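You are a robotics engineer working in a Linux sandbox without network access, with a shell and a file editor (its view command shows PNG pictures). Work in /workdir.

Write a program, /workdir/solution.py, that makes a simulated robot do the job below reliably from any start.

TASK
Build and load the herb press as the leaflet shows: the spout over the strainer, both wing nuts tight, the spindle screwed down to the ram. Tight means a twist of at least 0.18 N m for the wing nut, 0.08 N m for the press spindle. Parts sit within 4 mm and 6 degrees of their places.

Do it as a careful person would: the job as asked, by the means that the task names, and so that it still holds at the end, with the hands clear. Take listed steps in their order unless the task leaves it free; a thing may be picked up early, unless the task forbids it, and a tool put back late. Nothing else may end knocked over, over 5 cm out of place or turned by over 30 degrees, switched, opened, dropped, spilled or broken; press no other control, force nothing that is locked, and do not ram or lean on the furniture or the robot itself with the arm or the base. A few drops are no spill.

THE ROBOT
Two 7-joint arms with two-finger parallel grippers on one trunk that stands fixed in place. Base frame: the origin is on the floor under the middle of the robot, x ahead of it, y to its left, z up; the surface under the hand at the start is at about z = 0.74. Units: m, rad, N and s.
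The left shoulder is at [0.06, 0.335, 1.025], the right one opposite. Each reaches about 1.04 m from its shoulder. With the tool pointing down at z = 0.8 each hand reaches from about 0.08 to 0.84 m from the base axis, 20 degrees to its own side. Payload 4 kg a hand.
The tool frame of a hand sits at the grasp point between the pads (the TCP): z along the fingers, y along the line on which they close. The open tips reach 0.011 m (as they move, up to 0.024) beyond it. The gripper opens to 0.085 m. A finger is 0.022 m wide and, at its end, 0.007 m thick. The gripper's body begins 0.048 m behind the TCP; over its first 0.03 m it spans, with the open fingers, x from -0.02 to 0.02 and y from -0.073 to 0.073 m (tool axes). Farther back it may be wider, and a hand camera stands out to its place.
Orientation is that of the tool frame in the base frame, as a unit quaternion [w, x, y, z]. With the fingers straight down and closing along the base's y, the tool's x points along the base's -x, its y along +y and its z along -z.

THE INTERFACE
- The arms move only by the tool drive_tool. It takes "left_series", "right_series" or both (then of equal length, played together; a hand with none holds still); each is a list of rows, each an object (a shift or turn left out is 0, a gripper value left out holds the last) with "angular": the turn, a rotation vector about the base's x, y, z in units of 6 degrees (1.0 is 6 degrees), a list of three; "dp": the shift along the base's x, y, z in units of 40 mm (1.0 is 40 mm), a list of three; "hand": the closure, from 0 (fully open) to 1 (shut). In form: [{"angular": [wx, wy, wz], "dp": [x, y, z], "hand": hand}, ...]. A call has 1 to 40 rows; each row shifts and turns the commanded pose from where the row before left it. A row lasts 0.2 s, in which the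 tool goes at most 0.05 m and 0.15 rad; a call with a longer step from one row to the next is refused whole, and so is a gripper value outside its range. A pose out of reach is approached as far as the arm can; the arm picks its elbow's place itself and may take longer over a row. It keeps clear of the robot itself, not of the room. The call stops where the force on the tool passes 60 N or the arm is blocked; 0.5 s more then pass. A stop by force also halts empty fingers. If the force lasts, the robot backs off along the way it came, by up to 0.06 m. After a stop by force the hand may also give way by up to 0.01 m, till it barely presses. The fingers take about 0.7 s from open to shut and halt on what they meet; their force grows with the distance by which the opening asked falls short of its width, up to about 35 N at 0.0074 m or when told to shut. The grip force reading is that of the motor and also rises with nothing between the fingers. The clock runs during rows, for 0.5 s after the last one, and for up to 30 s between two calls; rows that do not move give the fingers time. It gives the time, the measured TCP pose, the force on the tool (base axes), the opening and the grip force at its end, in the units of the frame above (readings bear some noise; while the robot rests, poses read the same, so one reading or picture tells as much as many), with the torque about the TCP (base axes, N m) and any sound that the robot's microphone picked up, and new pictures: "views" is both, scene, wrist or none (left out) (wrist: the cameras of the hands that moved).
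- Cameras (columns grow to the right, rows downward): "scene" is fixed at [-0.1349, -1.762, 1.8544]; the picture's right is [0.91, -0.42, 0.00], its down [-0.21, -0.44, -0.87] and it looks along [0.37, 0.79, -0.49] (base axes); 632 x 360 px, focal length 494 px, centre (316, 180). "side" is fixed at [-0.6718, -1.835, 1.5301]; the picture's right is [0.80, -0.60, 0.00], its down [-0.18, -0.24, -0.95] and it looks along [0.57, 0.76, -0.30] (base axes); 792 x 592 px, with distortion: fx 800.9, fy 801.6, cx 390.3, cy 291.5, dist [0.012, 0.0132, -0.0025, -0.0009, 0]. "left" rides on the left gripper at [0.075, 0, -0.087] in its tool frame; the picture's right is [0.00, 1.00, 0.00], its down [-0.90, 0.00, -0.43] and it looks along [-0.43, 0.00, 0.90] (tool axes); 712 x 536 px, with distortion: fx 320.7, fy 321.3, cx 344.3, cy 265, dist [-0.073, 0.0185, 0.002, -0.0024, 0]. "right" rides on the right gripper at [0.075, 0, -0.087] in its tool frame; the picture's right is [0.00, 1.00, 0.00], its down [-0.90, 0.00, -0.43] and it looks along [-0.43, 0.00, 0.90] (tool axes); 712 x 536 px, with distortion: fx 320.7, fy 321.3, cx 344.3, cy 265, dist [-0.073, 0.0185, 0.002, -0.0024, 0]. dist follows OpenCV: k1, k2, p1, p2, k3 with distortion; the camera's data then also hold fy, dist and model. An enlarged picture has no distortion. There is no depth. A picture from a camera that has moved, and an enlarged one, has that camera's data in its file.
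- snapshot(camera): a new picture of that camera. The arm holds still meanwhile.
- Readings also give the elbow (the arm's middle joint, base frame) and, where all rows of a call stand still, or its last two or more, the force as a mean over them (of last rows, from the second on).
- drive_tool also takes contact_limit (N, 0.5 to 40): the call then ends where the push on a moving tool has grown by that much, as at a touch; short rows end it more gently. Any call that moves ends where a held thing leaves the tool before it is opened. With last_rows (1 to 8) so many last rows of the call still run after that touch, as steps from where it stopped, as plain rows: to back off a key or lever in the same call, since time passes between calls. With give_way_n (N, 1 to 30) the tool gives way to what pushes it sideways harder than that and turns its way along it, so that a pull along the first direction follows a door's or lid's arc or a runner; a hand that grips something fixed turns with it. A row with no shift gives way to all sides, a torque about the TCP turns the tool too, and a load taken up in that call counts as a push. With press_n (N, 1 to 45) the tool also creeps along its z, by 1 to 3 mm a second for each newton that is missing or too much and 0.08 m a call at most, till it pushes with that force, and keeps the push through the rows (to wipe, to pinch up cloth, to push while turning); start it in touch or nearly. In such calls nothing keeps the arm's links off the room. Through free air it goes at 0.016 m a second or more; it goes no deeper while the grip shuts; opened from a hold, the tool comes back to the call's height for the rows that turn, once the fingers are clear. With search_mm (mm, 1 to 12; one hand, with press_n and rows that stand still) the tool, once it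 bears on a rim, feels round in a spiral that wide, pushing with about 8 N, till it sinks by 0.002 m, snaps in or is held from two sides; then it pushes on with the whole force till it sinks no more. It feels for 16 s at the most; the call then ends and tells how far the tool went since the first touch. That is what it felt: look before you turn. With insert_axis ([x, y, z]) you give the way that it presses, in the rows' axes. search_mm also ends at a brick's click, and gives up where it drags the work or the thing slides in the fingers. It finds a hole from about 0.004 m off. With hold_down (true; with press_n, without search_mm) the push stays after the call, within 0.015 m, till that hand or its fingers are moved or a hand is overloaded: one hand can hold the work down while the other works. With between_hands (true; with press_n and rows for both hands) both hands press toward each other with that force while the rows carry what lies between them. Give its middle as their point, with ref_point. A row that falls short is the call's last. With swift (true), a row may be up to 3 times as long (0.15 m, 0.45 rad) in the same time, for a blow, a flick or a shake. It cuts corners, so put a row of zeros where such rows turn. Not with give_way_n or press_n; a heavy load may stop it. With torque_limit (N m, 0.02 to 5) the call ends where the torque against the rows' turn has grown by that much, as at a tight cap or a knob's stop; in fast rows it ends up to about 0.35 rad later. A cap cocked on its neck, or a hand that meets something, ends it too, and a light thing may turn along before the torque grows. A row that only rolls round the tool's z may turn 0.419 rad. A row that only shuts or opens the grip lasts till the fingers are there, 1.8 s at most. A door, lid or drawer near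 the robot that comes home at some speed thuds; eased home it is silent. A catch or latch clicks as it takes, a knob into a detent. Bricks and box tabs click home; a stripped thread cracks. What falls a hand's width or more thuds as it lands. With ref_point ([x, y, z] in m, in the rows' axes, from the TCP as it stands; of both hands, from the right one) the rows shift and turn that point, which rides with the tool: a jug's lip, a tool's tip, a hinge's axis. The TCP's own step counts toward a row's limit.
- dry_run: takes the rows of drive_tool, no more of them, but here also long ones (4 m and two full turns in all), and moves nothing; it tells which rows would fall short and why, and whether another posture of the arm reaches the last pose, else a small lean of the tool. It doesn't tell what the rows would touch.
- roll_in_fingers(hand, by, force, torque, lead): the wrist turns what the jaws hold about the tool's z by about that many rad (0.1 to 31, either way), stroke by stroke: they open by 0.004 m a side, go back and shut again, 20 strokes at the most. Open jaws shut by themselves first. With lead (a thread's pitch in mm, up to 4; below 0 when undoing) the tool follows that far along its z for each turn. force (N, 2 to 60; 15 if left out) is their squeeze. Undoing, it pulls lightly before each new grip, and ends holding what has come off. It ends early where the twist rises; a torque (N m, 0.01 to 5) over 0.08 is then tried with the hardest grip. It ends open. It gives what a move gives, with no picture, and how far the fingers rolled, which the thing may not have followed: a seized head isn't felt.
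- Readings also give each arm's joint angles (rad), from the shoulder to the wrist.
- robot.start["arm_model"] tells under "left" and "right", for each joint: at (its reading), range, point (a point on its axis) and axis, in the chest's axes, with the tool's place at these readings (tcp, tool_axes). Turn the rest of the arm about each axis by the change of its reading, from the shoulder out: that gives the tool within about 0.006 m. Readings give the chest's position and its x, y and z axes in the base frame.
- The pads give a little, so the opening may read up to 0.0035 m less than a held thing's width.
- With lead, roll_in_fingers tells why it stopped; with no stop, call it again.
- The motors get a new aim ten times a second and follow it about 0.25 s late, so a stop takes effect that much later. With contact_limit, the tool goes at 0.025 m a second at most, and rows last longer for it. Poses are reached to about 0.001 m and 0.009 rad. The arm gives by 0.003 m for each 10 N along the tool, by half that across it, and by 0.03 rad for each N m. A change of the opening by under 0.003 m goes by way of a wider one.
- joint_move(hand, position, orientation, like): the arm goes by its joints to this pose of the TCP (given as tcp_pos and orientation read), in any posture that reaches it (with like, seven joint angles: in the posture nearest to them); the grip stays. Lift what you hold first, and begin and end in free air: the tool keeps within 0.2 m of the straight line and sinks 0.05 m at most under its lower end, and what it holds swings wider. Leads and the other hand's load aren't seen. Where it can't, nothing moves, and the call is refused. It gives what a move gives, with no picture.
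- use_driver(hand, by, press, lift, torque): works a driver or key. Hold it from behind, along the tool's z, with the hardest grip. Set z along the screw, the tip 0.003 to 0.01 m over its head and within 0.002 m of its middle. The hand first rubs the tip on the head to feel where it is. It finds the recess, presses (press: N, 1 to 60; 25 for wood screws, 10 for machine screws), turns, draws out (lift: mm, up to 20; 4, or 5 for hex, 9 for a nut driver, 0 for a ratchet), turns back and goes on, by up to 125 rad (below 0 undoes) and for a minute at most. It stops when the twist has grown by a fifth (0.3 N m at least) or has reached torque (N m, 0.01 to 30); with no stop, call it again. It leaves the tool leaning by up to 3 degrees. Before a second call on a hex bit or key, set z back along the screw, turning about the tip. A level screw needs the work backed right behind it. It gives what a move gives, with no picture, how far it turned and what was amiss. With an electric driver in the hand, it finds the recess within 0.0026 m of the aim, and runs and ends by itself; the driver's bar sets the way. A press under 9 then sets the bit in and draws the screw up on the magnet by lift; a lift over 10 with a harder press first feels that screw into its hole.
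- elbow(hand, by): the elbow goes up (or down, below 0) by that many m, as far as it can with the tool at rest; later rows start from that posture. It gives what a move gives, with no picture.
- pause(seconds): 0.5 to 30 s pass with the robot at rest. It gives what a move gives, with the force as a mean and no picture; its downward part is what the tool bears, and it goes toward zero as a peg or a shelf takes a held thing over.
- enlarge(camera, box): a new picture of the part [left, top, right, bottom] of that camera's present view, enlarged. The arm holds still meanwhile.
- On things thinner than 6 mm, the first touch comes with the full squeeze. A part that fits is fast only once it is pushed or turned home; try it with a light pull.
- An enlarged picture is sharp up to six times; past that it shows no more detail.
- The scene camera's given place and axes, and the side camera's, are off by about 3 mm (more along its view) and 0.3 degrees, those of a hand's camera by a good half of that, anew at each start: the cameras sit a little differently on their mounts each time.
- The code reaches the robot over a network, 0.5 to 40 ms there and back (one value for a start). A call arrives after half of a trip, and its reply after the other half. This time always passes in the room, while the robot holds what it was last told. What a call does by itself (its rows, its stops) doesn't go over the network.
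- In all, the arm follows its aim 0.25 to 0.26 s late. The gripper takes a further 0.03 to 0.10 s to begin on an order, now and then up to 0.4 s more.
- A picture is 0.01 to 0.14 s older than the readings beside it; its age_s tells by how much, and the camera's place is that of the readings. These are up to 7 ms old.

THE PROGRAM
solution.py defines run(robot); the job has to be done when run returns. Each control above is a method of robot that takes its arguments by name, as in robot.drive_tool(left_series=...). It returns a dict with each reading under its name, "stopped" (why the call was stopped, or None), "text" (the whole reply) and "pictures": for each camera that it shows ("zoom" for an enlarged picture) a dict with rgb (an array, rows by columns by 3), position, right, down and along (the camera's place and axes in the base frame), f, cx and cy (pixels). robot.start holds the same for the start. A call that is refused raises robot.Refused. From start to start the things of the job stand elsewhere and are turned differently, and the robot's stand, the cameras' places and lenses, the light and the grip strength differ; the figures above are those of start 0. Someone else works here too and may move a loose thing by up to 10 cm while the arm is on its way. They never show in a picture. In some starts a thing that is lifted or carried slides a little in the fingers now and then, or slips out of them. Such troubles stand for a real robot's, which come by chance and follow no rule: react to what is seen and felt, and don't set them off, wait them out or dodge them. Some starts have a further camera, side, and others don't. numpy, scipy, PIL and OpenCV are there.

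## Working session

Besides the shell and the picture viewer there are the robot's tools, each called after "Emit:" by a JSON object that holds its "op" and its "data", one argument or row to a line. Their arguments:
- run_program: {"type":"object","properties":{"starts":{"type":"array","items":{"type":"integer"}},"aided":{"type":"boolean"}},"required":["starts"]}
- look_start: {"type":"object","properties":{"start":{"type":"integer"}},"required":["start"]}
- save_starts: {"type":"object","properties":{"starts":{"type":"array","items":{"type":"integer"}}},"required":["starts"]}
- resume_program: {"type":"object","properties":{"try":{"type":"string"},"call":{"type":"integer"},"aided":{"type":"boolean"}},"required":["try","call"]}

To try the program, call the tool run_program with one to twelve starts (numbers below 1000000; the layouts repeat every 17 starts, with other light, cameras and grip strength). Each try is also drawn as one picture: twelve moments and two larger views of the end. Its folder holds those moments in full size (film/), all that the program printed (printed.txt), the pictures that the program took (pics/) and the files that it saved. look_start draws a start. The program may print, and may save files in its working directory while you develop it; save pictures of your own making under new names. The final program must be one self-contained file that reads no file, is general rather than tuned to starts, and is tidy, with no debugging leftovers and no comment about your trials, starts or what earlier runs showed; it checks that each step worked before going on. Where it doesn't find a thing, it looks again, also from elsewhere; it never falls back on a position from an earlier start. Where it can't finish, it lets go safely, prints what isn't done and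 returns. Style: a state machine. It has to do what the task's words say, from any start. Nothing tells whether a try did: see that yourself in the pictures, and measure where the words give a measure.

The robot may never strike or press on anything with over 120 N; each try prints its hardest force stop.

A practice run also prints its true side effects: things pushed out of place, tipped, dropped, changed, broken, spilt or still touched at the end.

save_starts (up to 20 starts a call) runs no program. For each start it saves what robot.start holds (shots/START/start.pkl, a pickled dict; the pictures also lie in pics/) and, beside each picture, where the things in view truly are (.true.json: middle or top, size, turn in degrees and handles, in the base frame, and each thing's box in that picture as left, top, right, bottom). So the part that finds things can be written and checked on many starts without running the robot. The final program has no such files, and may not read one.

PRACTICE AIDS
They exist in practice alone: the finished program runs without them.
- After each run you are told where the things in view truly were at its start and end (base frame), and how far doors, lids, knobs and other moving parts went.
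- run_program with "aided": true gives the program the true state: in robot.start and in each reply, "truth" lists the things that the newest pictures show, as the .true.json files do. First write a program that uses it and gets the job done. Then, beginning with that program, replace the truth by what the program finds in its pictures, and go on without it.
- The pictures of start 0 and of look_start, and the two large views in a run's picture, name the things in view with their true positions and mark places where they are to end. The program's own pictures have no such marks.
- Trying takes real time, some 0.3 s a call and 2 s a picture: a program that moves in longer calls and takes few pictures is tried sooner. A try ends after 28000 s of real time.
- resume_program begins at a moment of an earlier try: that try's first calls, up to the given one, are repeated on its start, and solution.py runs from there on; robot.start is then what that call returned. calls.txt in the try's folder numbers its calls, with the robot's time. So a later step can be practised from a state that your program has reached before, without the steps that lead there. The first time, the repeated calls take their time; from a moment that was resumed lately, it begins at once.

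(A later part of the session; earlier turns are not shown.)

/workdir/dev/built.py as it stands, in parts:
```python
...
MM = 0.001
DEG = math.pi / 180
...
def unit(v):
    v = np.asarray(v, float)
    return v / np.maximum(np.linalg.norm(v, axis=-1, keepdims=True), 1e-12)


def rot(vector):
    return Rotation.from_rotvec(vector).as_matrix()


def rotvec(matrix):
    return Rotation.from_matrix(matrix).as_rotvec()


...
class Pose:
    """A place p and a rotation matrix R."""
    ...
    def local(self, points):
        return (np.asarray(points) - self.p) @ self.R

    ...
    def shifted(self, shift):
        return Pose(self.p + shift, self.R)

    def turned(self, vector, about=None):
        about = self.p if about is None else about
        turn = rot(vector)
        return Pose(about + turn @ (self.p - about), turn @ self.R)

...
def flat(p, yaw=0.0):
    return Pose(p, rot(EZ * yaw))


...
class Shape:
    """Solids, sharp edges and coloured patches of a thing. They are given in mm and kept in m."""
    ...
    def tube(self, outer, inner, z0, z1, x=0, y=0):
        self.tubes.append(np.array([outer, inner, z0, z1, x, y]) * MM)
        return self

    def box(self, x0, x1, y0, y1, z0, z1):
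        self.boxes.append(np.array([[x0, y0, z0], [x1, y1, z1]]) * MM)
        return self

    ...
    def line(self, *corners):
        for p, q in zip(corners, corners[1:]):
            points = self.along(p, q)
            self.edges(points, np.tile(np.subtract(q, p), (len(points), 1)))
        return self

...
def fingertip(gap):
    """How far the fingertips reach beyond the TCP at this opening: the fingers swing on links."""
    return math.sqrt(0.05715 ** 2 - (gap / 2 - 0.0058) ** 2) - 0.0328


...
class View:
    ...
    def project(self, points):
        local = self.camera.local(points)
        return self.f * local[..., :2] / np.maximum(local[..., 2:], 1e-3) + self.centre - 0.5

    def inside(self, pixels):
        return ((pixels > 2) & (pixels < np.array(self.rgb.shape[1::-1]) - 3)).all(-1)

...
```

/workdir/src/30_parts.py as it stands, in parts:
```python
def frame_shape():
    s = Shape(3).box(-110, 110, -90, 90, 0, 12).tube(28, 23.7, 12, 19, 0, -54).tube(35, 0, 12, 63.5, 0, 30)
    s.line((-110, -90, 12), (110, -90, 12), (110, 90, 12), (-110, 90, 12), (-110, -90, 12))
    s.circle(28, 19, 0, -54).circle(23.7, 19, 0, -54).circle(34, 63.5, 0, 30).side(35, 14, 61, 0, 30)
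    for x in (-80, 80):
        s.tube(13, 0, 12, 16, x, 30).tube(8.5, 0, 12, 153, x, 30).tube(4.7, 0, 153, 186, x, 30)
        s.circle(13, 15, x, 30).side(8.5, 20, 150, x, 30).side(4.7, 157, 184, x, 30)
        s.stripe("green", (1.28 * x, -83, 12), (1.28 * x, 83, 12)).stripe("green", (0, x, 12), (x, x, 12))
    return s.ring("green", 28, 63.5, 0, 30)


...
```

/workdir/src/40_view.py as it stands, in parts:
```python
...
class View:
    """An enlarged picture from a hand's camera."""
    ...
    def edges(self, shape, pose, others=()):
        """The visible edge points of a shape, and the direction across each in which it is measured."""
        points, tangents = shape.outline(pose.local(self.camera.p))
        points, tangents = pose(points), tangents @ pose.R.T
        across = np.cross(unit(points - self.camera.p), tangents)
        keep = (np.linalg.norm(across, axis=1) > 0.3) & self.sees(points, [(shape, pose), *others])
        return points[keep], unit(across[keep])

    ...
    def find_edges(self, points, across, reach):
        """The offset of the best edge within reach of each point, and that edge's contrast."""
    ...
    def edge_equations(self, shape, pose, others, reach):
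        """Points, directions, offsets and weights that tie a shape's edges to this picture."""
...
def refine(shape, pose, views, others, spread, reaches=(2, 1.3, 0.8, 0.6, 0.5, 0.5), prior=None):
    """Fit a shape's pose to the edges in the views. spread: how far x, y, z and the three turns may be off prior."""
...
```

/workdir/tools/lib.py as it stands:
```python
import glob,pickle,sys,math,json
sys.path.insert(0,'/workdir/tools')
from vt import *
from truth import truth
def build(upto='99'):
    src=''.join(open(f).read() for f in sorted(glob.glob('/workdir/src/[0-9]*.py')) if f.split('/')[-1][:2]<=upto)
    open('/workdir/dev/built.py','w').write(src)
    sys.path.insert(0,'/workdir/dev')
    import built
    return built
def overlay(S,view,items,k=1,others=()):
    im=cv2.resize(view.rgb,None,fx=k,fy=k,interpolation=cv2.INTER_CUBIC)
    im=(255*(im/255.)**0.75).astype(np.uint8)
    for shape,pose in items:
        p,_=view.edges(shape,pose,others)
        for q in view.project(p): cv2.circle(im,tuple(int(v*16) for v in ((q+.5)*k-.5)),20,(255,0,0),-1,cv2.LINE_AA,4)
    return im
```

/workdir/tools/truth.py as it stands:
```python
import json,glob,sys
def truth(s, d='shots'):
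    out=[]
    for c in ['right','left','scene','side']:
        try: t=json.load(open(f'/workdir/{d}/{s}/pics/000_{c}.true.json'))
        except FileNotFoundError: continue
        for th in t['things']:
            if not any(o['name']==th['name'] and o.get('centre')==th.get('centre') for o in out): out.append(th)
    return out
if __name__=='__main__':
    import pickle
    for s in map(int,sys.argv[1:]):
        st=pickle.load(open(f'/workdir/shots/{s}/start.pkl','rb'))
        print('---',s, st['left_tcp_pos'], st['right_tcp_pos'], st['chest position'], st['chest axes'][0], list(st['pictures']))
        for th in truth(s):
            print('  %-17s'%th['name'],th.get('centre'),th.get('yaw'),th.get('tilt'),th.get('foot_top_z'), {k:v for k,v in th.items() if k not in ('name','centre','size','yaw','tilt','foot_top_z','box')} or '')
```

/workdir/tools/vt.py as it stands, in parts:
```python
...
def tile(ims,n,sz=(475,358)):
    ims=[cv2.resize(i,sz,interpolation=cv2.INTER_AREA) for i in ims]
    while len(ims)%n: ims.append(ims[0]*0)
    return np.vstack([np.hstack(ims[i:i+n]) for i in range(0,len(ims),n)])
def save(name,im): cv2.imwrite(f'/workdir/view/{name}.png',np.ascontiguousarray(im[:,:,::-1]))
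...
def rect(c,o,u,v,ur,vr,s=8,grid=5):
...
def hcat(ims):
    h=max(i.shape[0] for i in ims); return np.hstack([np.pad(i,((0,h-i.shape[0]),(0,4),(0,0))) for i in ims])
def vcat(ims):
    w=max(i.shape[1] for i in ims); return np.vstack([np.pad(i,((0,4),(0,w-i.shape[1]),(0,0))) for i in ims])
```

```bash
cd /workdir && cat >> src/40_view.py <<'E'


def calibrate(arm, shape, pose, views, others):
    """Find how an arm's camera sits on its mount from its views of one thing; gives that thing's pose."""
    spread = np.array([0.1, 0.1, 1 * MM, 0.05 * DEG, 0.05 * DEG, 1] + [2 * MM] * 3 + [0.25 * DEG] * 3)
    prior = pose
    for reach in (5, 4, 3, 2, 1.5, 1, 0.8, 0.8, 0.6, 0.6):
        error = arm.mount_error
        drift = np.r_[prior.p - pose.p, rotvec(prior.R @ pose.R.T), -error.p, -rotvec(error.R)]
        normal, pull = np.diag(spread ** -2), drift * spread ** -2
        for view in views:
            found = view.edge_equations(shape, pose, others, reach * MM)
            if found:
                points, across, offsets, weights = found
                camera = view.camera
                rows = np.c_[across, np.cross(points - pose.p, across),
                             -across @ camera.R, -np.cross(points - camera.p, across) @ camera.R]
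                normal += rows.T @ (rows * weights[:, None])
                pull += rows.T @ (offsets * weights)
        step = np.linalg.solve(normal, pull)
        pose = pose.turned(step[3:6]).shifted(step[:3])
        arm.mount_error = error @ Pose(step[6:9], rot(step[9:]))
    return pose
E
cat >> tools/lib.py <<'E'
class FakeArm:
    def __init__(s,S,hand,gap=0.085):
        s.hand=hand; s.gap=gap; s.mount_error=S.Pose(); s.mount=S.Pose([.0751,0,-.0875],S.rot(np.array([-349.1,-349.05,1542.15])/1000))
def edge_report(S,shape,pose,views,others=(),reach=1.0):
    rows={}
    for v in views:
        pts,ac=v.edges(shape,pose,others)
        if len(pts)<8: continue
        off,con=v.find_edges(pts,ac,reach/1000)
        loc=pose.local(pts)*1000; a=ac@pose.R
        for l,aa,o,c in zip(loc,a,off,con):
            cs=[(0,0)]+[tuple(np.round(t[4:]*1000)) for t in shape.tubes]
            key=None
            for cx,cy in cs:
                r=round(float(np.hypot(l[0]-cx,l[1]-cy)),2)
                if abs(r*20-round(r*20))<0.02 and r<60:
                    rad=np.array([l[0]-cx,l[1]-cy,0])/max(r,1e-6)
                    zs=np.round(shape.edge_points[:,2]*1000,2)
                    side=any(abs(sr*1000-r)<.01 for sr,_ in shape.sides) and abs(aa[2])<1e-3
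                    key=(abs(cx),cy,r,'side' if side else round(float(l[2]),1)); break
            if key: rows.setdefault(key,[]).append((aa@rad,aa[2],o*1000,c))
    for k,r in sorted(rows.items(),key=str):
        r=np.array(r)
        if len(r)<8: continue
        w=r[:,3]**2/(r[:,3]**2+.12**2); x=np.zeros(2)
        for it in range(8):
            e=r[:,2]-r[:,:2]@x; ww=w/(1+(e/0.3)**2)
            x=np.linalg.solve(r[:,:2].T@(r[:,:2]*ww[:,None])+0.02*np.eye(2),r[:,:2].T@(ww*r[:,2]))
        print('   ',tuple(float(q) if q!='side' else q for q in k),'n',len(r),'dr %.2f dz %.2f'%tuple(x),'contrast %.2f'%np.median(r[:,3]),'inl %.2f'%np.mean((abs(e)<.35)&(r[:,3]>.08)))
E
cat > dev/t6.py <<'E'
import sys; sys.path.insert(0,'/workdir/tools')
from lib import *
S=build('40'); from built import *
import time
np.set_printoptions(precision=2,suppress=True,linewidth=150)
C=pickle.load(open('dev/calib14.pkl','rb'))
arms={h:FakeArm(S,h) for h in('left','right')}
F=frame_shape(); ims=[]; allv=[]
for h in arms:
    views=[View(z,arms[h]) for hh,z,p,R in C if hh==h]
    t=time.time()
    pose=calibrate(arms[h],F,flat([.555,.088,.74],-90*DEG),views,[])
    print(h,len(views),pose.p*1000,rotvec(pose.R)/DEG,'err',arms[h].mount_error.p*1000,rotvec(arms[h].mount_error.R)/DEG,time.time()-t)
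    for v in views:
        q=refine(F,pose,[v],[],[.01,.01,1e-5,1e-5,1e-5,.1]); print('  ',round(v.tool.yaw/DEG),v.tool.p.round(2),round(v.f),(q.p-pose.p)*1000,round((q.yaw-pose.yaw)/DEG,2))
        ims.append(overlay(S,v,[(F,pose)]))
    allv+=views
edge_report(S,F,pose,allv,reach=1.5)
pickle.dump({h:(a.mount_error.p,a.mount_error.R) for h,a in arms.items()},open('dev/err14.pkl','wb'))
save('a',tile(ims[:6],3,(660,497)))
E
python3 dev/t6.py
```

```text
left 12 [554.86  87.32 739.21] [  0.01  -0.01 -90.05] err [-0.17 -0.58 -3.54] [-0.12  0.18 -0.  ] 3.131042242050171
   0 [0.48 0.09 1.02] 952 [-0.23 -0.09 -0.  ] 0.15
   0 [0.48 0.09 1.02] 1819 [-5.93 -4.9  -0.  ] 1.99
   0 [0.56 0.09 1.  ] 864 [-0.06 -0.22 -0.  ] 0.16
   0 [0.56 0.09 1.  ] 1748 [0.02 0.03 0.  ] -0.03
   90 [0.56 0.01 1.02] 947 [ 0.27 -0.   -0.  ] 0.06
   90 [0.56 0.01 1.02] 1839 [-1.79 -7.15 -0.  ] -0.44
   -90 [0.56 0.17 1.02] 948 [-0.03 -0.02 -0.  ] 0.0
   -90 [0.56 0.17 1.02] 1826 [ 0.01 -0.61  0.  ] -0.1
   -180 [0.55 0.09 1.  ] 868 [ 0.04  0.24 -0.  ] -0.22
   -180 [0.55 0.09 1.  ] 1706 [-0.32  0.03 -0.  ] -0.13
   0 [0.33 0.09 1.04] 1195 [ 0.22 -0.11 -0.  ] -0.03
   0 [0.33 0.09 1.04] 1870 [-4.32  1.95 -0.  ] -1.69
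right 8 [554.69  87.23 739.26] [  0.01  -0.02 -90.06] err [-0.86  0.22 -0.87] [-0.23  0.14  0.13] 3.177844524383545
   0 [0.48 0.09 1.02] 948 [-0.01  0.04 -0.  ] -0.01
   0 [0.48 0.09 1.02] 1834 [-3.86 -2.74 -0.  ] 1.33
   90 [0.55 0.01 1.02] 948 [-0.08 -0.32  0.  ] -0.1
   90 [0.55 0.01 1.02] 1838 [0.45 0.65 0.  ] -0.15
   180 [0.55 0.09 1.  ] 868 [ 0.1   0.15 -0.  ] -0.08
   180 [0.55 0.09 1.  ] 1706 [-0.35 -0.13  0.  ] -0.17
   0 [0.33 0.09 1.04] 1195 [-0.07  0.11 -0.  ] -0.08
   0 [0.33 0.09 1.04] 1866 [-1.23  0.56 -0.  ] -0.47
    (0.0, 0.0, 21.85, 63.5) n 10 dr 1.53 dz 0.28 contrast 0.08 inl 0.30
    (0.0, 0.0, 23.15, 63.5) n 11 dr 2.19 dz 1.18 contrast 0.12 inl 0.45
    (0.0, 0.0, 24.45, 63.5) n 10 dr 1.40 dz 0.55 contrast 0.10 inl 0.50
    (0.0, 0.0, 26.0, 19.0) n 10 dr 0.56 dz 0.39 contrast 1.14 inl 0.60
    (0.0, 0.0, 32.0, 19.0) n 10 dr 0.19 dz -1.03 contrast 0.66 inl 0.70
    (0.0, 0.0, 32.8, 19.0) n 10 dr 0.20 dz -1.07 contrast 0.40 inl 0.90
    (0.0, 0.0, 33.3, 19.0) n 20 dr 0.87 dz 0.57 contrast 0.96 inl 0.65
    (0.0, 0.0, 35.9, 19.0) n 10 dr -0.02 dz -1.41 contrast 0.98 inl 0.60
    (0.0, 0.0, 35.95, 19.0) n 20 dr 1.33 dz 0.60 contrast 0.86 inl 0.70
    (0.0, 0.0, 39.0, 63.5) n 10 dr 0.60 dz 1.80 contrast 0.23 inl 0.70
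    (0.0, 0.0, 40.1, 63.5) n 11 dr 0.77 dz 0.78 contrast 0.10 inl 0.36
    (0.0, 0.0, 44.75, 19.0) n 20 dr 1.81 dz 0.12 contrast 0.85 inl 0.60
    (0.0, 0.0, 48.65, 19.0) n 10 dr 0.06 dz -1.20 contrast 0.81 inl 0.80
    (0.0, 0.0, 50.8, 19.0) n 20 dr -1.20 dz 0.46 contrast 0.80 inl 0.75
    (0.0, 0.0, 50.9, 63.5) n 9 dr 0.55 dz 1.07 contrast 0.53 inl 0.67
    (0.0, 0.0, 51.75, 63.5) n 8 dr 0.89 dz -0.57 contrast 0.68 inl 0.62
    (0.0, 0.0, 59.8, 63.5) n 11 dr -0.45 dz 0.85 contrast 0.60 inl 0.55
    (0.0, 0.0, 7.5, 63.5) n 11 dr 1.90 dz 0.73 contrast 0.08 inl 0.45
    (0.0, -54.0, 23.7, 19.0) n 450 dr 0.26 dz -1.41 contrast 0.94 inl 0.46
    (0.0, -54.0, 28.0, 19.0) n 490 dr -0.10 dz -0.02 contrast 0.79 inl 0.46
    (0.0, -54.0, 36.0, 12.0) n 10 dr -0.72 dz -1.23 contrast 0.82 inl 0.60
    (0.0, -54.0, 36.5, 12.0) n 20 dr -0.67 dz -1.12 contrast 0.84 inl 0.55
    (0.0, -54.0, 46.95, 12.0) n 20 dr -0.59 dz -1.23 contrast 0.66 inl 0.50
    (0.0, -54.0, 50.35, 63.5) n 11 dr -1.20 dz 0.96 contrast 0.09 inl 0.45
    (0.0, -54.0, 54.75, 63.5) n 11 dr -1.33 dz 1.16 contrast 0.12 inl 0.45
    (0.0, 30.0, 34.0, 63.5) n 622 dr 0.50 dz 0.14 contrast 0.35 inl 0.35
    (0.0, 30.0, 35.0, 'side') n 118 dr 0.61 dz 0.00 contrast 0.60 inl 0.30
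    (80.0, 30.0, 13.0, 15.0) n 436 dr -0.17 dz 1.02 contrast 1.46 inl 0.23
    (80.0, 30.0, 32.9, 12.0) n 27 dr -0.33 dz 0.04 contrast 0.61 inl 0.74
    (80.0, 30.0, 37.5, 12.0) n 36 dr -0.32 dz -0.22 contrast 0.64 inl 0.75
    (80.0, 30.0, 4.7, 'side') n 271 dr 0.05 dz -0.00 contrast 0.63 inl 0.49
    (80.0, 30.0, 43.5, 12.0) n 36 dr -0.43 dz -0.17 contrast 0.61 inl 0.72
    (80.0, 30.0, 50.4, 12.0) n 32 dr -0.44 dz 0.08 contrast 0.57 inl 0.72
    (80.0, 30.0, 8.5, 'side') n 1383 dr 0.18 dz -0.00 contrast 0.63 inl 0.40
```

View /workdir/view/a.png

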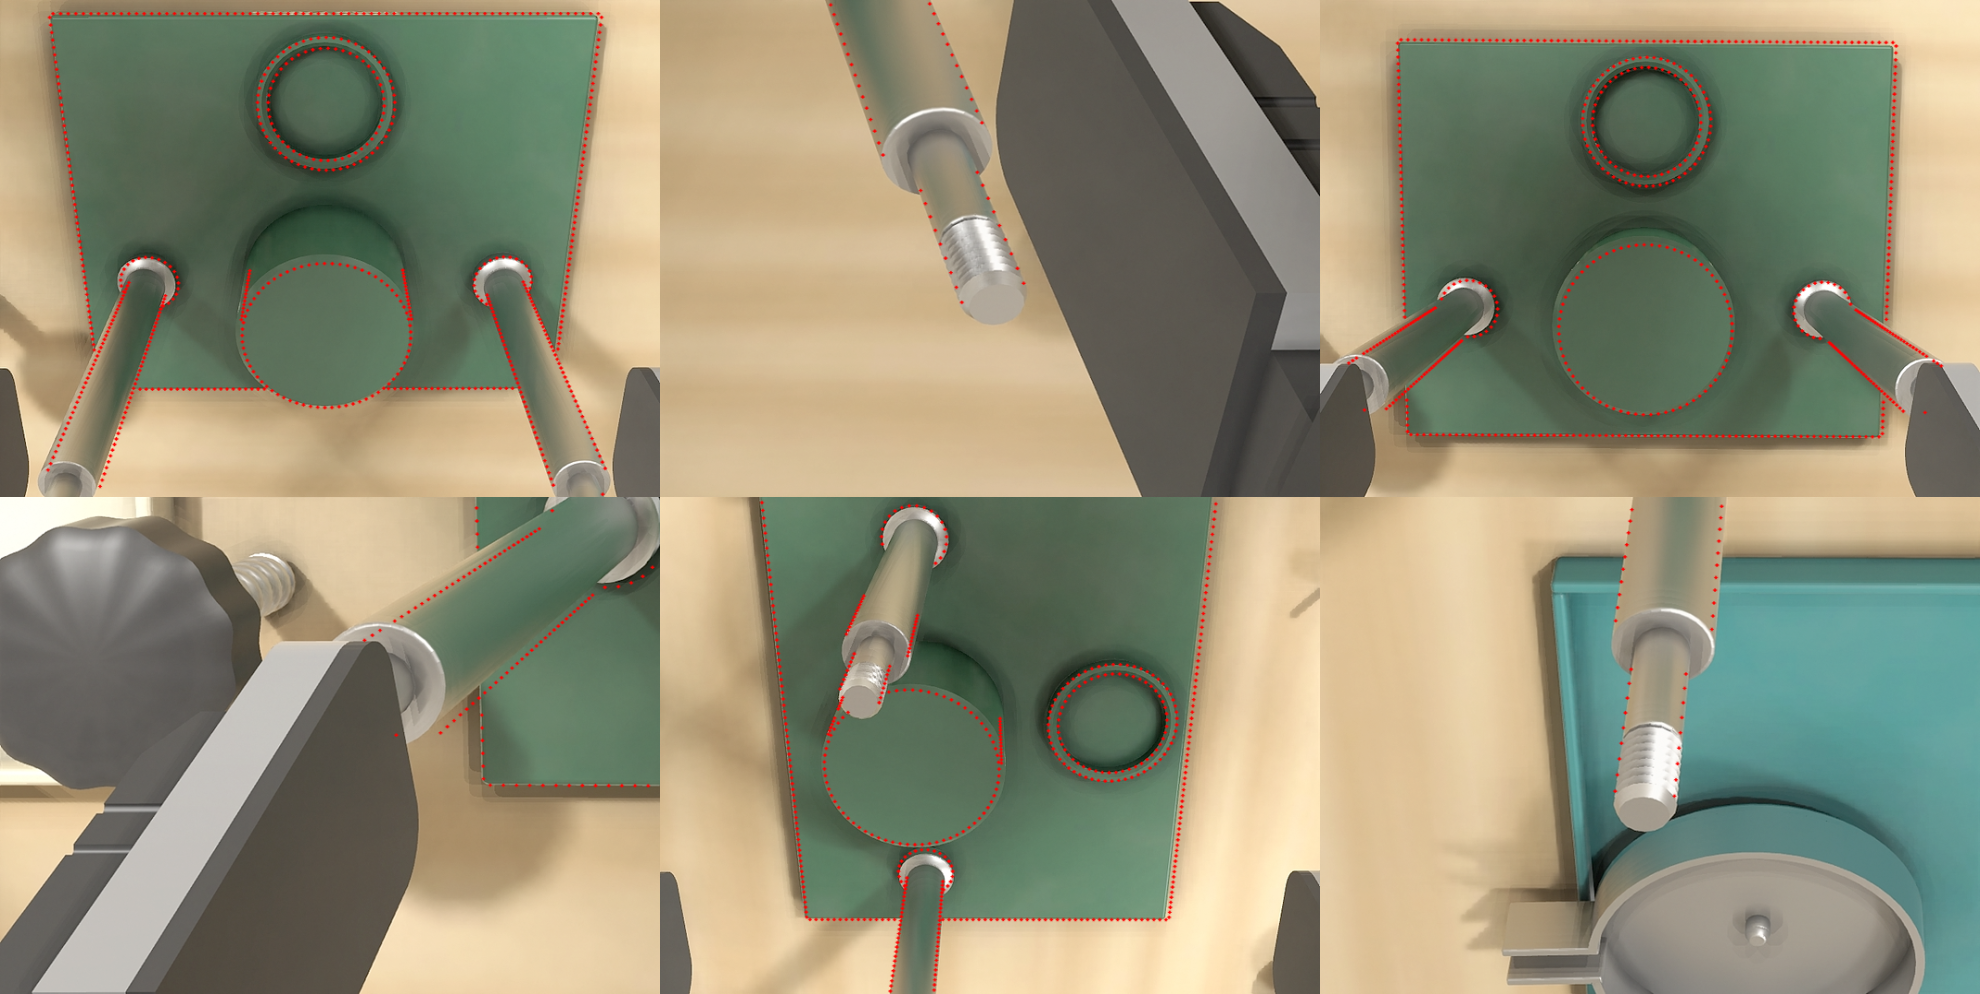

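```bash
cd /workdir && python3 - <<'E'
import re
s=open('tools/lib.py').read()
i=s.index('def edge_report')
s=s[:i]+'''def record(S):
    c0=S.Shape.circle
    def circle(self,r,z,x=0,y=0,**k):
        self.__dict__.setdefault('circs',[]).append((r,z,x,y)); return c0(self,r,z,x,y,**k)
    S.Shape.circle=circle
def edge_report(S,shape,poses,views,others=(),reach=1.0):
    rows={}
    if not isinstance(poses,list): poses=[poses]*len(views)
    for v,pose in zip(views,poses):
        pts,ac=v.edges(shape,pose,others)
        if len(pts)<8: continue
        off,con=v.find_edges(pts,ac,reach/1000)
        loc=pose.local(pts)*1000; a=ac@pose.R
        for l,aa,o,c in zip(loc,a,off,con):
            key=None
            for r,z,x,y in getattr(shape,'circs',[]):
                if abs(np.hypot(l[0]-x,l[1]-y)-r)<1e-3 and abs(l[2]-z)<1e-3: key=('circle',r,z,abs(x),y); break
            else:
                for r,m in shape.sides:
                    x,y=m[0,:2]*1000
                    if abs(np.hypot(l[0]-x,l[1]-y)-r*1000)<1e-3: key=('side',round(r*1000,2),0,round(abs(x)),round(y)); break
            if key: rad=S.unit([l[0]-x,l[1]-y,0])
            else:
                e=shape.edge_points*1000; j=np.argmin(np.linalg.norm(e-l,axis=1)); t=shape.edge_tangents[j]
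                rad=S.unit(np.cross(t,[0,0,1])); rad=rad*np.sign(rad@l); key=('line',round(abs(float(rad@l)),1),round(float(l[2]),1) if abs(t[2])<1e-6 else 'slope')
            rows.setdefault(key,[]).append((aa@rad,aa[2],o*1000,c))
    for k,r in sorted(rows.items(),key=str):
        r=np.array(r)
        if len(r)<8: continue
        w=r[:,3]**2/(r[:,3]**2+.12**2); x=np.zeros(2)
        for it in range(8):
            e=r[:,2]-r[:,:2]@x; ww=w/(1+(e/0.3)**2)
            x=np.linalg.solve(r[:,:2].T@(r[:,:2]*ww[:,None])+0.02*np.eye(2),r[:,:2].T@(ww*r[:,2]))
        print('   ',*k,'| n',len(r),'dr %.2f dz %.2f'%tuple(x),'con %.2f'%np.median(r[:,3]),'inl %.2f'%np.mean((abs(e)<.35)&(r[:,3]>.08)))
'''
open('tools/lib.py','w').write(s)
p=open('src/30_parts.py').read()
p=p.replace('''    s = Shape(3).box(-110, 110, -90, 90, 0, 12).tube(28, 23.7, 12, 19, 0, -54).tube(35, 0, 12, 63.5, 0, 30)
    s.line((-110, -90, 12), (110, -90, 12), (110, 90, 12), (-110, 90, 12), (-110, -90, 12))
    s.circle(28, 19, 0, -54).circle(23.7, 19, 0, -54).circle(34, 63.5, 0, 30).side(35, 14, 61, 0, 30)''','''    s = Shape(3).box(-110, 110, -90, 90, 0, 11).tube(28, 24, 11, 18, 0, -54).tube(36, 0, 11, 60, 0, 30)
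    s.line((-110, -90, 11), (110, -90, 11), (110, 90, 11), (-110, 90, 11), (-110, -90, 11))
    s.circle(28, 18, 0, -54).circle(24, 18, 0, -54).circle(36, 60, 0, 30).circle(34, 62, 0, 30).side(36, 14, 59, 0, 30)''')
p=p.replace("s.circle(13, 15, x, 30).side(8.5, 20, 150, x, 30).side(4.7, 157, 184, x, 30)","s.circle(13, 15, x, 30).side(8.5, 20, 150, x, 30).side(4.7, 157, 184, x, 30).circle(8.3,153,x,30).circle(3.7,186,x,30)")
open('src/30_parts.py','w').write(p)
t=open('dev/t6.py').read().replace("import time","import time; record(S)").replace("    for v in views:\n        q=","    for v in views:\n        if 0: q=")
open('dev/t6.py','w').write(t)
E
python3 dev/t6.py; python3 - <<'E'
import sys; sys.path.insert(0,'/workdir/tools')
from lib import *
V=pickle.load(open('/workdir/runs/005_start14/views.pkl','rb'))
print([v[0] for v in V])
zs=[[x for x in v if isinstance(x,dict)][0] for v in V]
save('a',tile([(255*(z['rgb']/255.)**.7).astype(np.uint8) for z in zs[:12]],4,(495,372)))
E
```

```text
left 12 [554.65  87.36 739.38] [  0.01  -0.02 -90.11] err [ 0.38  0.07 -3.09] [0.02 0.12 0.03] 3.1453890800476074
right 8 [554.02  87.28 739.96] [  0.01  -0.02 -90.08] err [-0.14  1.76 -1.13] [0.02 0.04 0.08] 2.2311184406280518
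    circle 13 15 80 30 | n 437 dr -0.07 dz 1.74 con 1.53 inl 0.49
    circle 24 18 0 -54 | n 500 dr 0.01 dz -1.53 con 0.90 inl 0.66
    circle 28 18 0 -54 | n 580 dr -0.06 dz 0.07 con 0.77 inl 0.69
    circle 3.7 186 80 30 | n 288 dr 0.47 dz -0.73 con 0.68 inl 0.46
    circle 34 62 0 30 | n 735 dr 0.30 dz 1.06 con 0.24 inl 0.44
    circle 36 60 0 30 | n 774 dr 0.13 dz 0.85 con 0.57 inl 0.56
    circle 8.3 153 80 30 | n 390 dr 0.43 dz -0.57 con 0.90 inl 0.49
    line 110.0 11.0 | n 977 dr 0.04 dz -1.02 con 0.56 inl 0.65
    line 90.0 11.0 | n 1328 dr 0.19 dz 0.38 con 0.58 inl 0.23
    side 36.0 0 0 30 | n 228 dr 0.20 dz 0.00 con 0.47 inl 0.43
    side 4.7 0 80 30 | n 267 dr 0.09 dz -0.00 con 0.64 inl 0.45
    side 8.5 0 80 30 | n 1374 dr 0.30 dz -0.00 con 0.68 inl 0.41
['frame', 'ring', 'frame', 'post', 'post', 'ped', 'pan', 'strainer', 'bag', 'nut', 'spindle', 'beam', 'tray', 'gripper', 'gripper', 'gripper']
```

View /workdir/view/a.png

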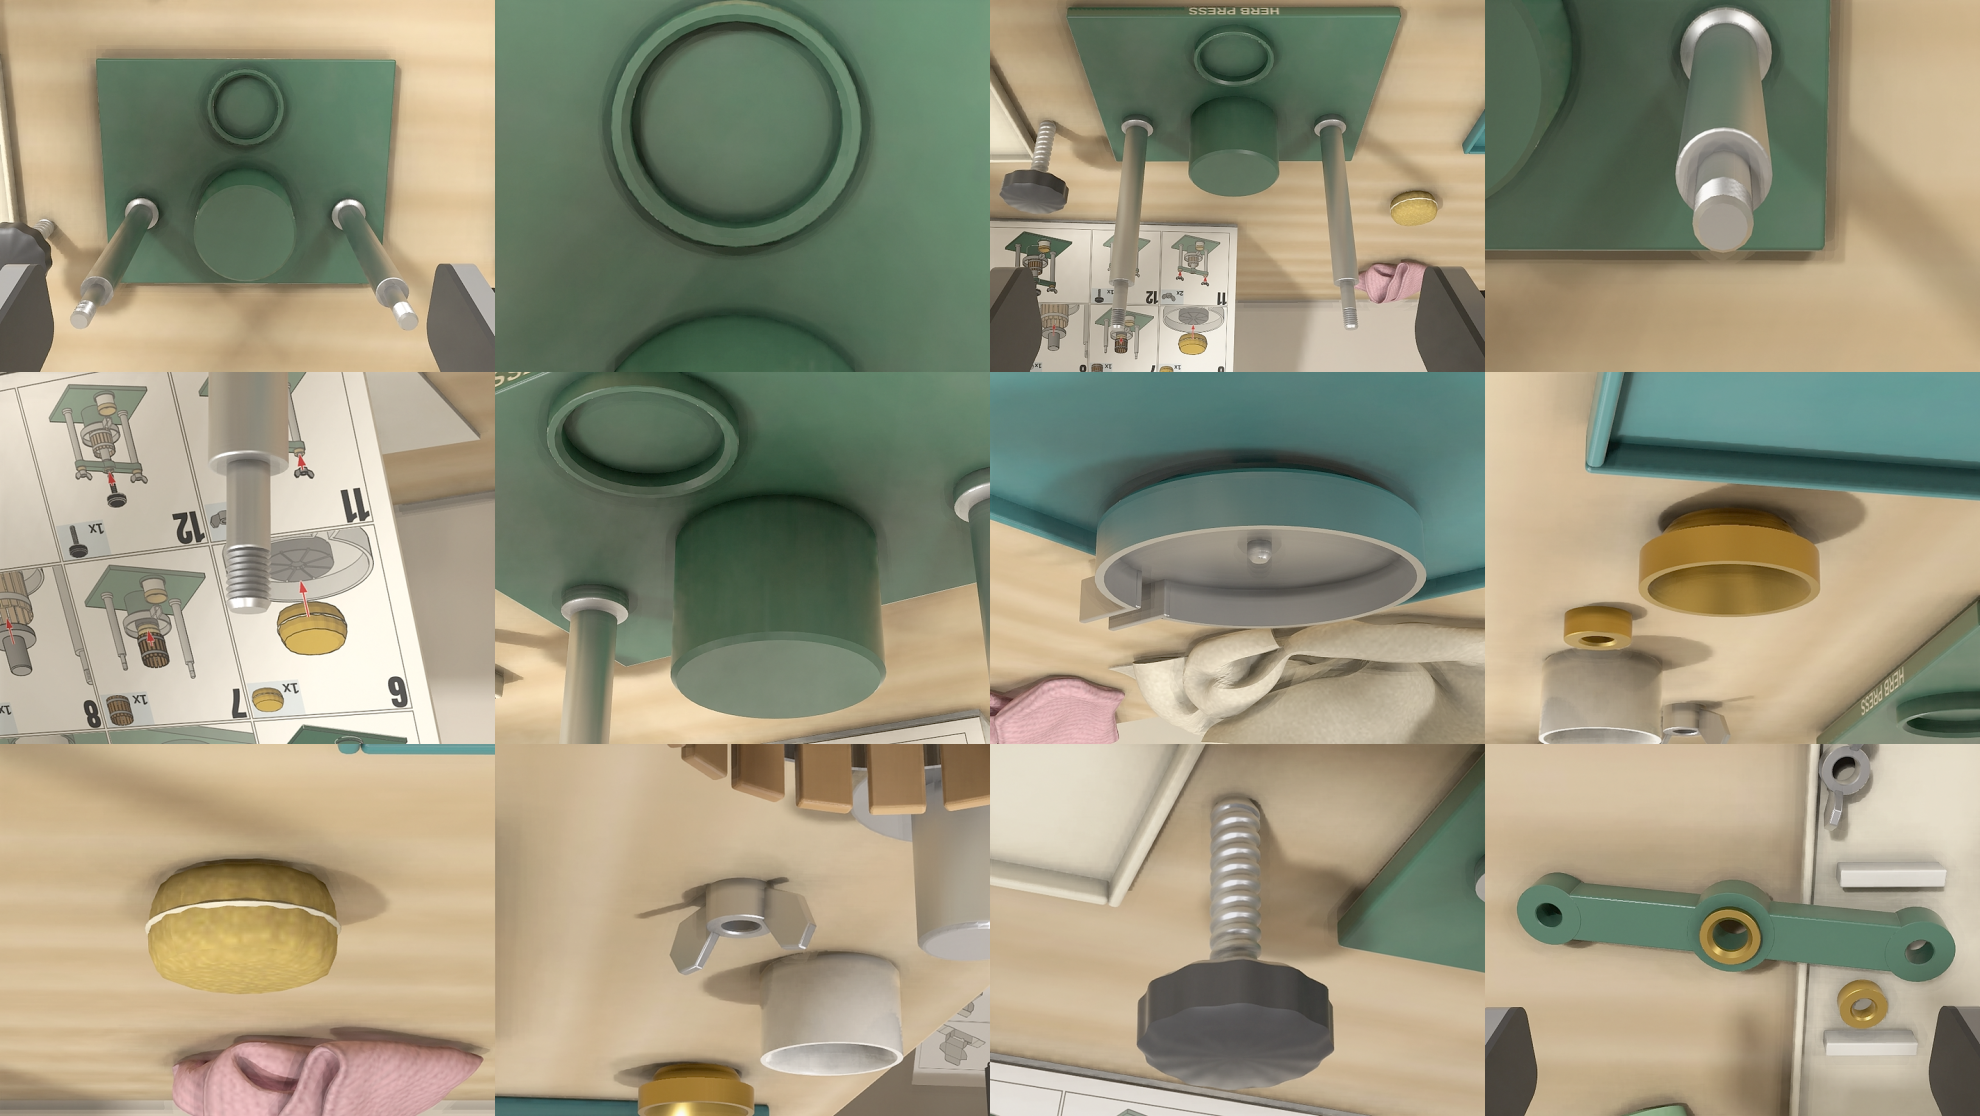

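```bash
cd /workdir && cat > dev/t7.py <<'E'
import sys; sys.path.insert(0,'/workdir/tools')
from lib import *
S=build('40'); from built import *
ims=[]
for s,i in ((0,4),(7,6)):
    h,z,p,R,g=pickle.load(open(f'data/survey{s}.pkl','rb'))[i]
    a=FakeArm(S,h,g); v=View(z,a); T=v.tool; tip=fingertip(g)
    c=dict(z); c['cx']-=.5; c['cy']-=.5
    for sg in (1,-1):
        ims.append(rect(c,T([0,sg*g/2,tip]),T.R[:,0],T.R[:,2],(-20,20),(-30,10),s=11,grid=2.5 and 5))
    ims.append(rect(c,T([.011,g/2,tip]),T.R[:,1],T.R[:,2],(-10,20),(-30,10),s=11,grid=5))
    ims.append(cv2.resize((255*(z['rgb'][400:,60:260]/255.)**.7).astype(np.uint8),None,fx=3,fy=3,interpolation=cv2.INTER_CUBIC))
save('a',vcat([hcat(ims[:4]),hcat(ims[4:])]))
E
python3 dev/t7.py
```

```text
(no output)
```

View /workdir/view/a.png

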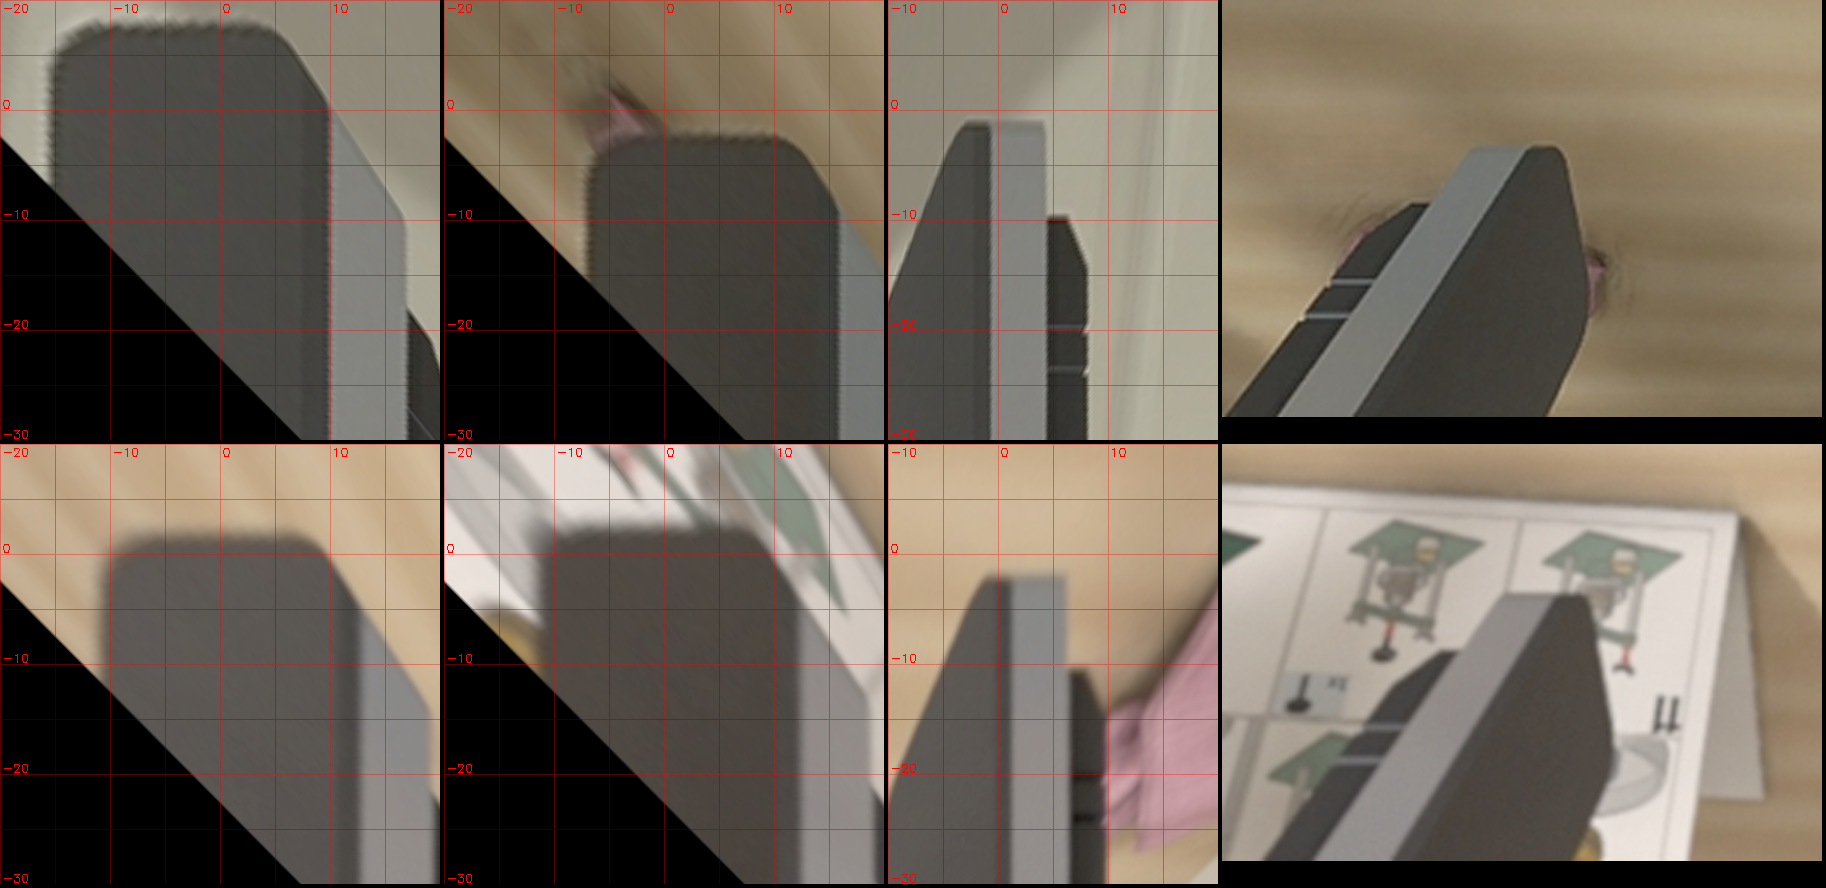

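```bash
cd /workdir && cat >> src/20_shapes.py <<'E'


def finger_outline(gap):
    """The fingers' edges as the hand's camera sees them."""
    tip, half = fingertip(gap) / MM, gap / 2 / MM
    s = Shape(1)
    for sign in (1, -1):
        inner, outer = sign * half, sign * (half + 7)
        s.line((-11, inner, tip - 5), (-11, inner, tip - 15)).line((-6, inner, tip), (6, inner, tip))
        s.line((10.3, inner + sign, tip - 1.7), (10.3, outer - sign, tip - 1.7))
        s.line((11, outer, tip - 4), (11, outer, tip - 9))
        s.line((11, inner + 2 * sign, tip - 5), (11, inner + 2 * sign, tip - 25))
    return s
E
cat > dev/t7.py <<'E'
import sys; sys.path.insert(0,'/workdir/tools')
from lib import *
S=build('40'); from built import *
np.set_printoptions(precision=2,suppress=True,linewidth=150)
res=[];offs=[]
for f in sorted(glob.glob('data/survey*.pkl')):
    V=pickle.load(open(f,'rb'))
    for hand in('left','right'):
        a=FakeArm(S,hand); vs=[]
        for h,z,p,R,g in V:
            if h==hand: a.gap=g; vs.append(View(z,a))
        sp=np.array([2*MM]*3+[.25*DEG]*3)
        for reach in (4,3,2,1.3,.8,.5,.5):
            e=a.mount_error; N=np.diag(sp**-2); b=np.r_[-e.p,-rotvec(e.R)]*sp**-2; oo=[]
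            for v in vs:
                o=finger_outline(v.gap); P=v.tool(o.edge_points); c=v.camera
                A=unit(np.cross(P-c.p,o.edge_tangents@v.tool.R.T)); ins=v.inside(v.project(P))
                off,con=v.find_edges(P,A,reach*MM)
                w=ins*con**2/(con**2+.12**2)/(1+(off/max(.35*reach*MM,.2*MM))**2)**2/(.3*MM)**2/10
                rows=np.c_[-A@c.R,-np.cross(P-c.p,A)@c.R]; N+=rows.T@(rows*w[:,None]); b+=rows.T@(off*w); oo.append(np.where(ins,off,np.nan))
            st=np.linalg.solve(N,b); a.mount_error=e@Pose(st[:3],rot(st[3:]))
        m=a.mount@a.mount_error
        res.append(np.r_[(m.p-a.mount.p)*1000,rotvec(m.R@a.mount.R.T)/DEG,np.mean([v.gap for v in vs])*1000]); offs.append(np.nanmedian(oo,0)*1000)
res=np.array(res); print(res[:10]); print('mean',res.mean(0)); print('std',res.std(0)); print(np.sqrt(np.diag(np.linalg.inv(N)))*[1000,1000,1000,57,57,57])
offs=np.array(offs); 
i=0
for n in (10,12,5,5,20)*2: print(np.nanmean(offs[:,i:i+n]).round(2),np.nanstd(np.nanmean(offs[:,i:i+n],1)).round(2),end=' | '); i+=n
print(offs.shape)
E
python3 dev/t7.py 2>&1 | grep -v Warn
```

```text
  res.append(np.r_[(m.p-a.mount.p)*1000,rotvec(m.R@a.mount.R.T)/DEG,np.mean([v.gap for v in vs])*1000]); offs.append(np.nanmedian(oo,0)*1000)
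[[ 0.84  1.99 -2.47 -0.05 -0.05 -0.04 85.4 ]
 [-0.48  1.46  2.45  0.02  0.03 -0.1  85.2 ]
 [-0.26 -1.02 -0.32 -0.07 -0.02  0.09 84.9 ]
 [ 1.75 -0.45 -0.05 -0.03  0.02  0.02 85.1 ]
 [ 0.47 -1.5  -0.46  0.01 -0.    0.02 85.  ]
 [-1.48  1.16  0.8   0.03 -0.02 -0.08 85.1 ]
 [ 0.91 -1.   -0.83  0.06 -0.02 -0.   85.4 ]
 [ 1.5  -0.39 -0.28  0.01  0.01  0.   85.3 ]
 [ 0.66 -2.28  1.11  0.08  0.04  0.06 85.2 ]
 [-0.67 -0.63  0.53 -0.01 -0.02  0.02 85.  ]]
mean [ 0.44 -0.04 -0.03 -0.01 -0.    0.   85.16]
std [0.86 1.08 1.75 0.04 0.03 0.05 0.15]
[0.52 0.49 0.27 0.24 0.21 0.15]
-0.29 0.07 | 0.02 0.03 | -0.07 0.07 | -0.05 0.04 | 0.03 0.02 | 0.29 0.11 | -0.02 0.07 | 0.06 0.07 | 0.03 0.07 | -0.05 0.1 | (32, 104)
```

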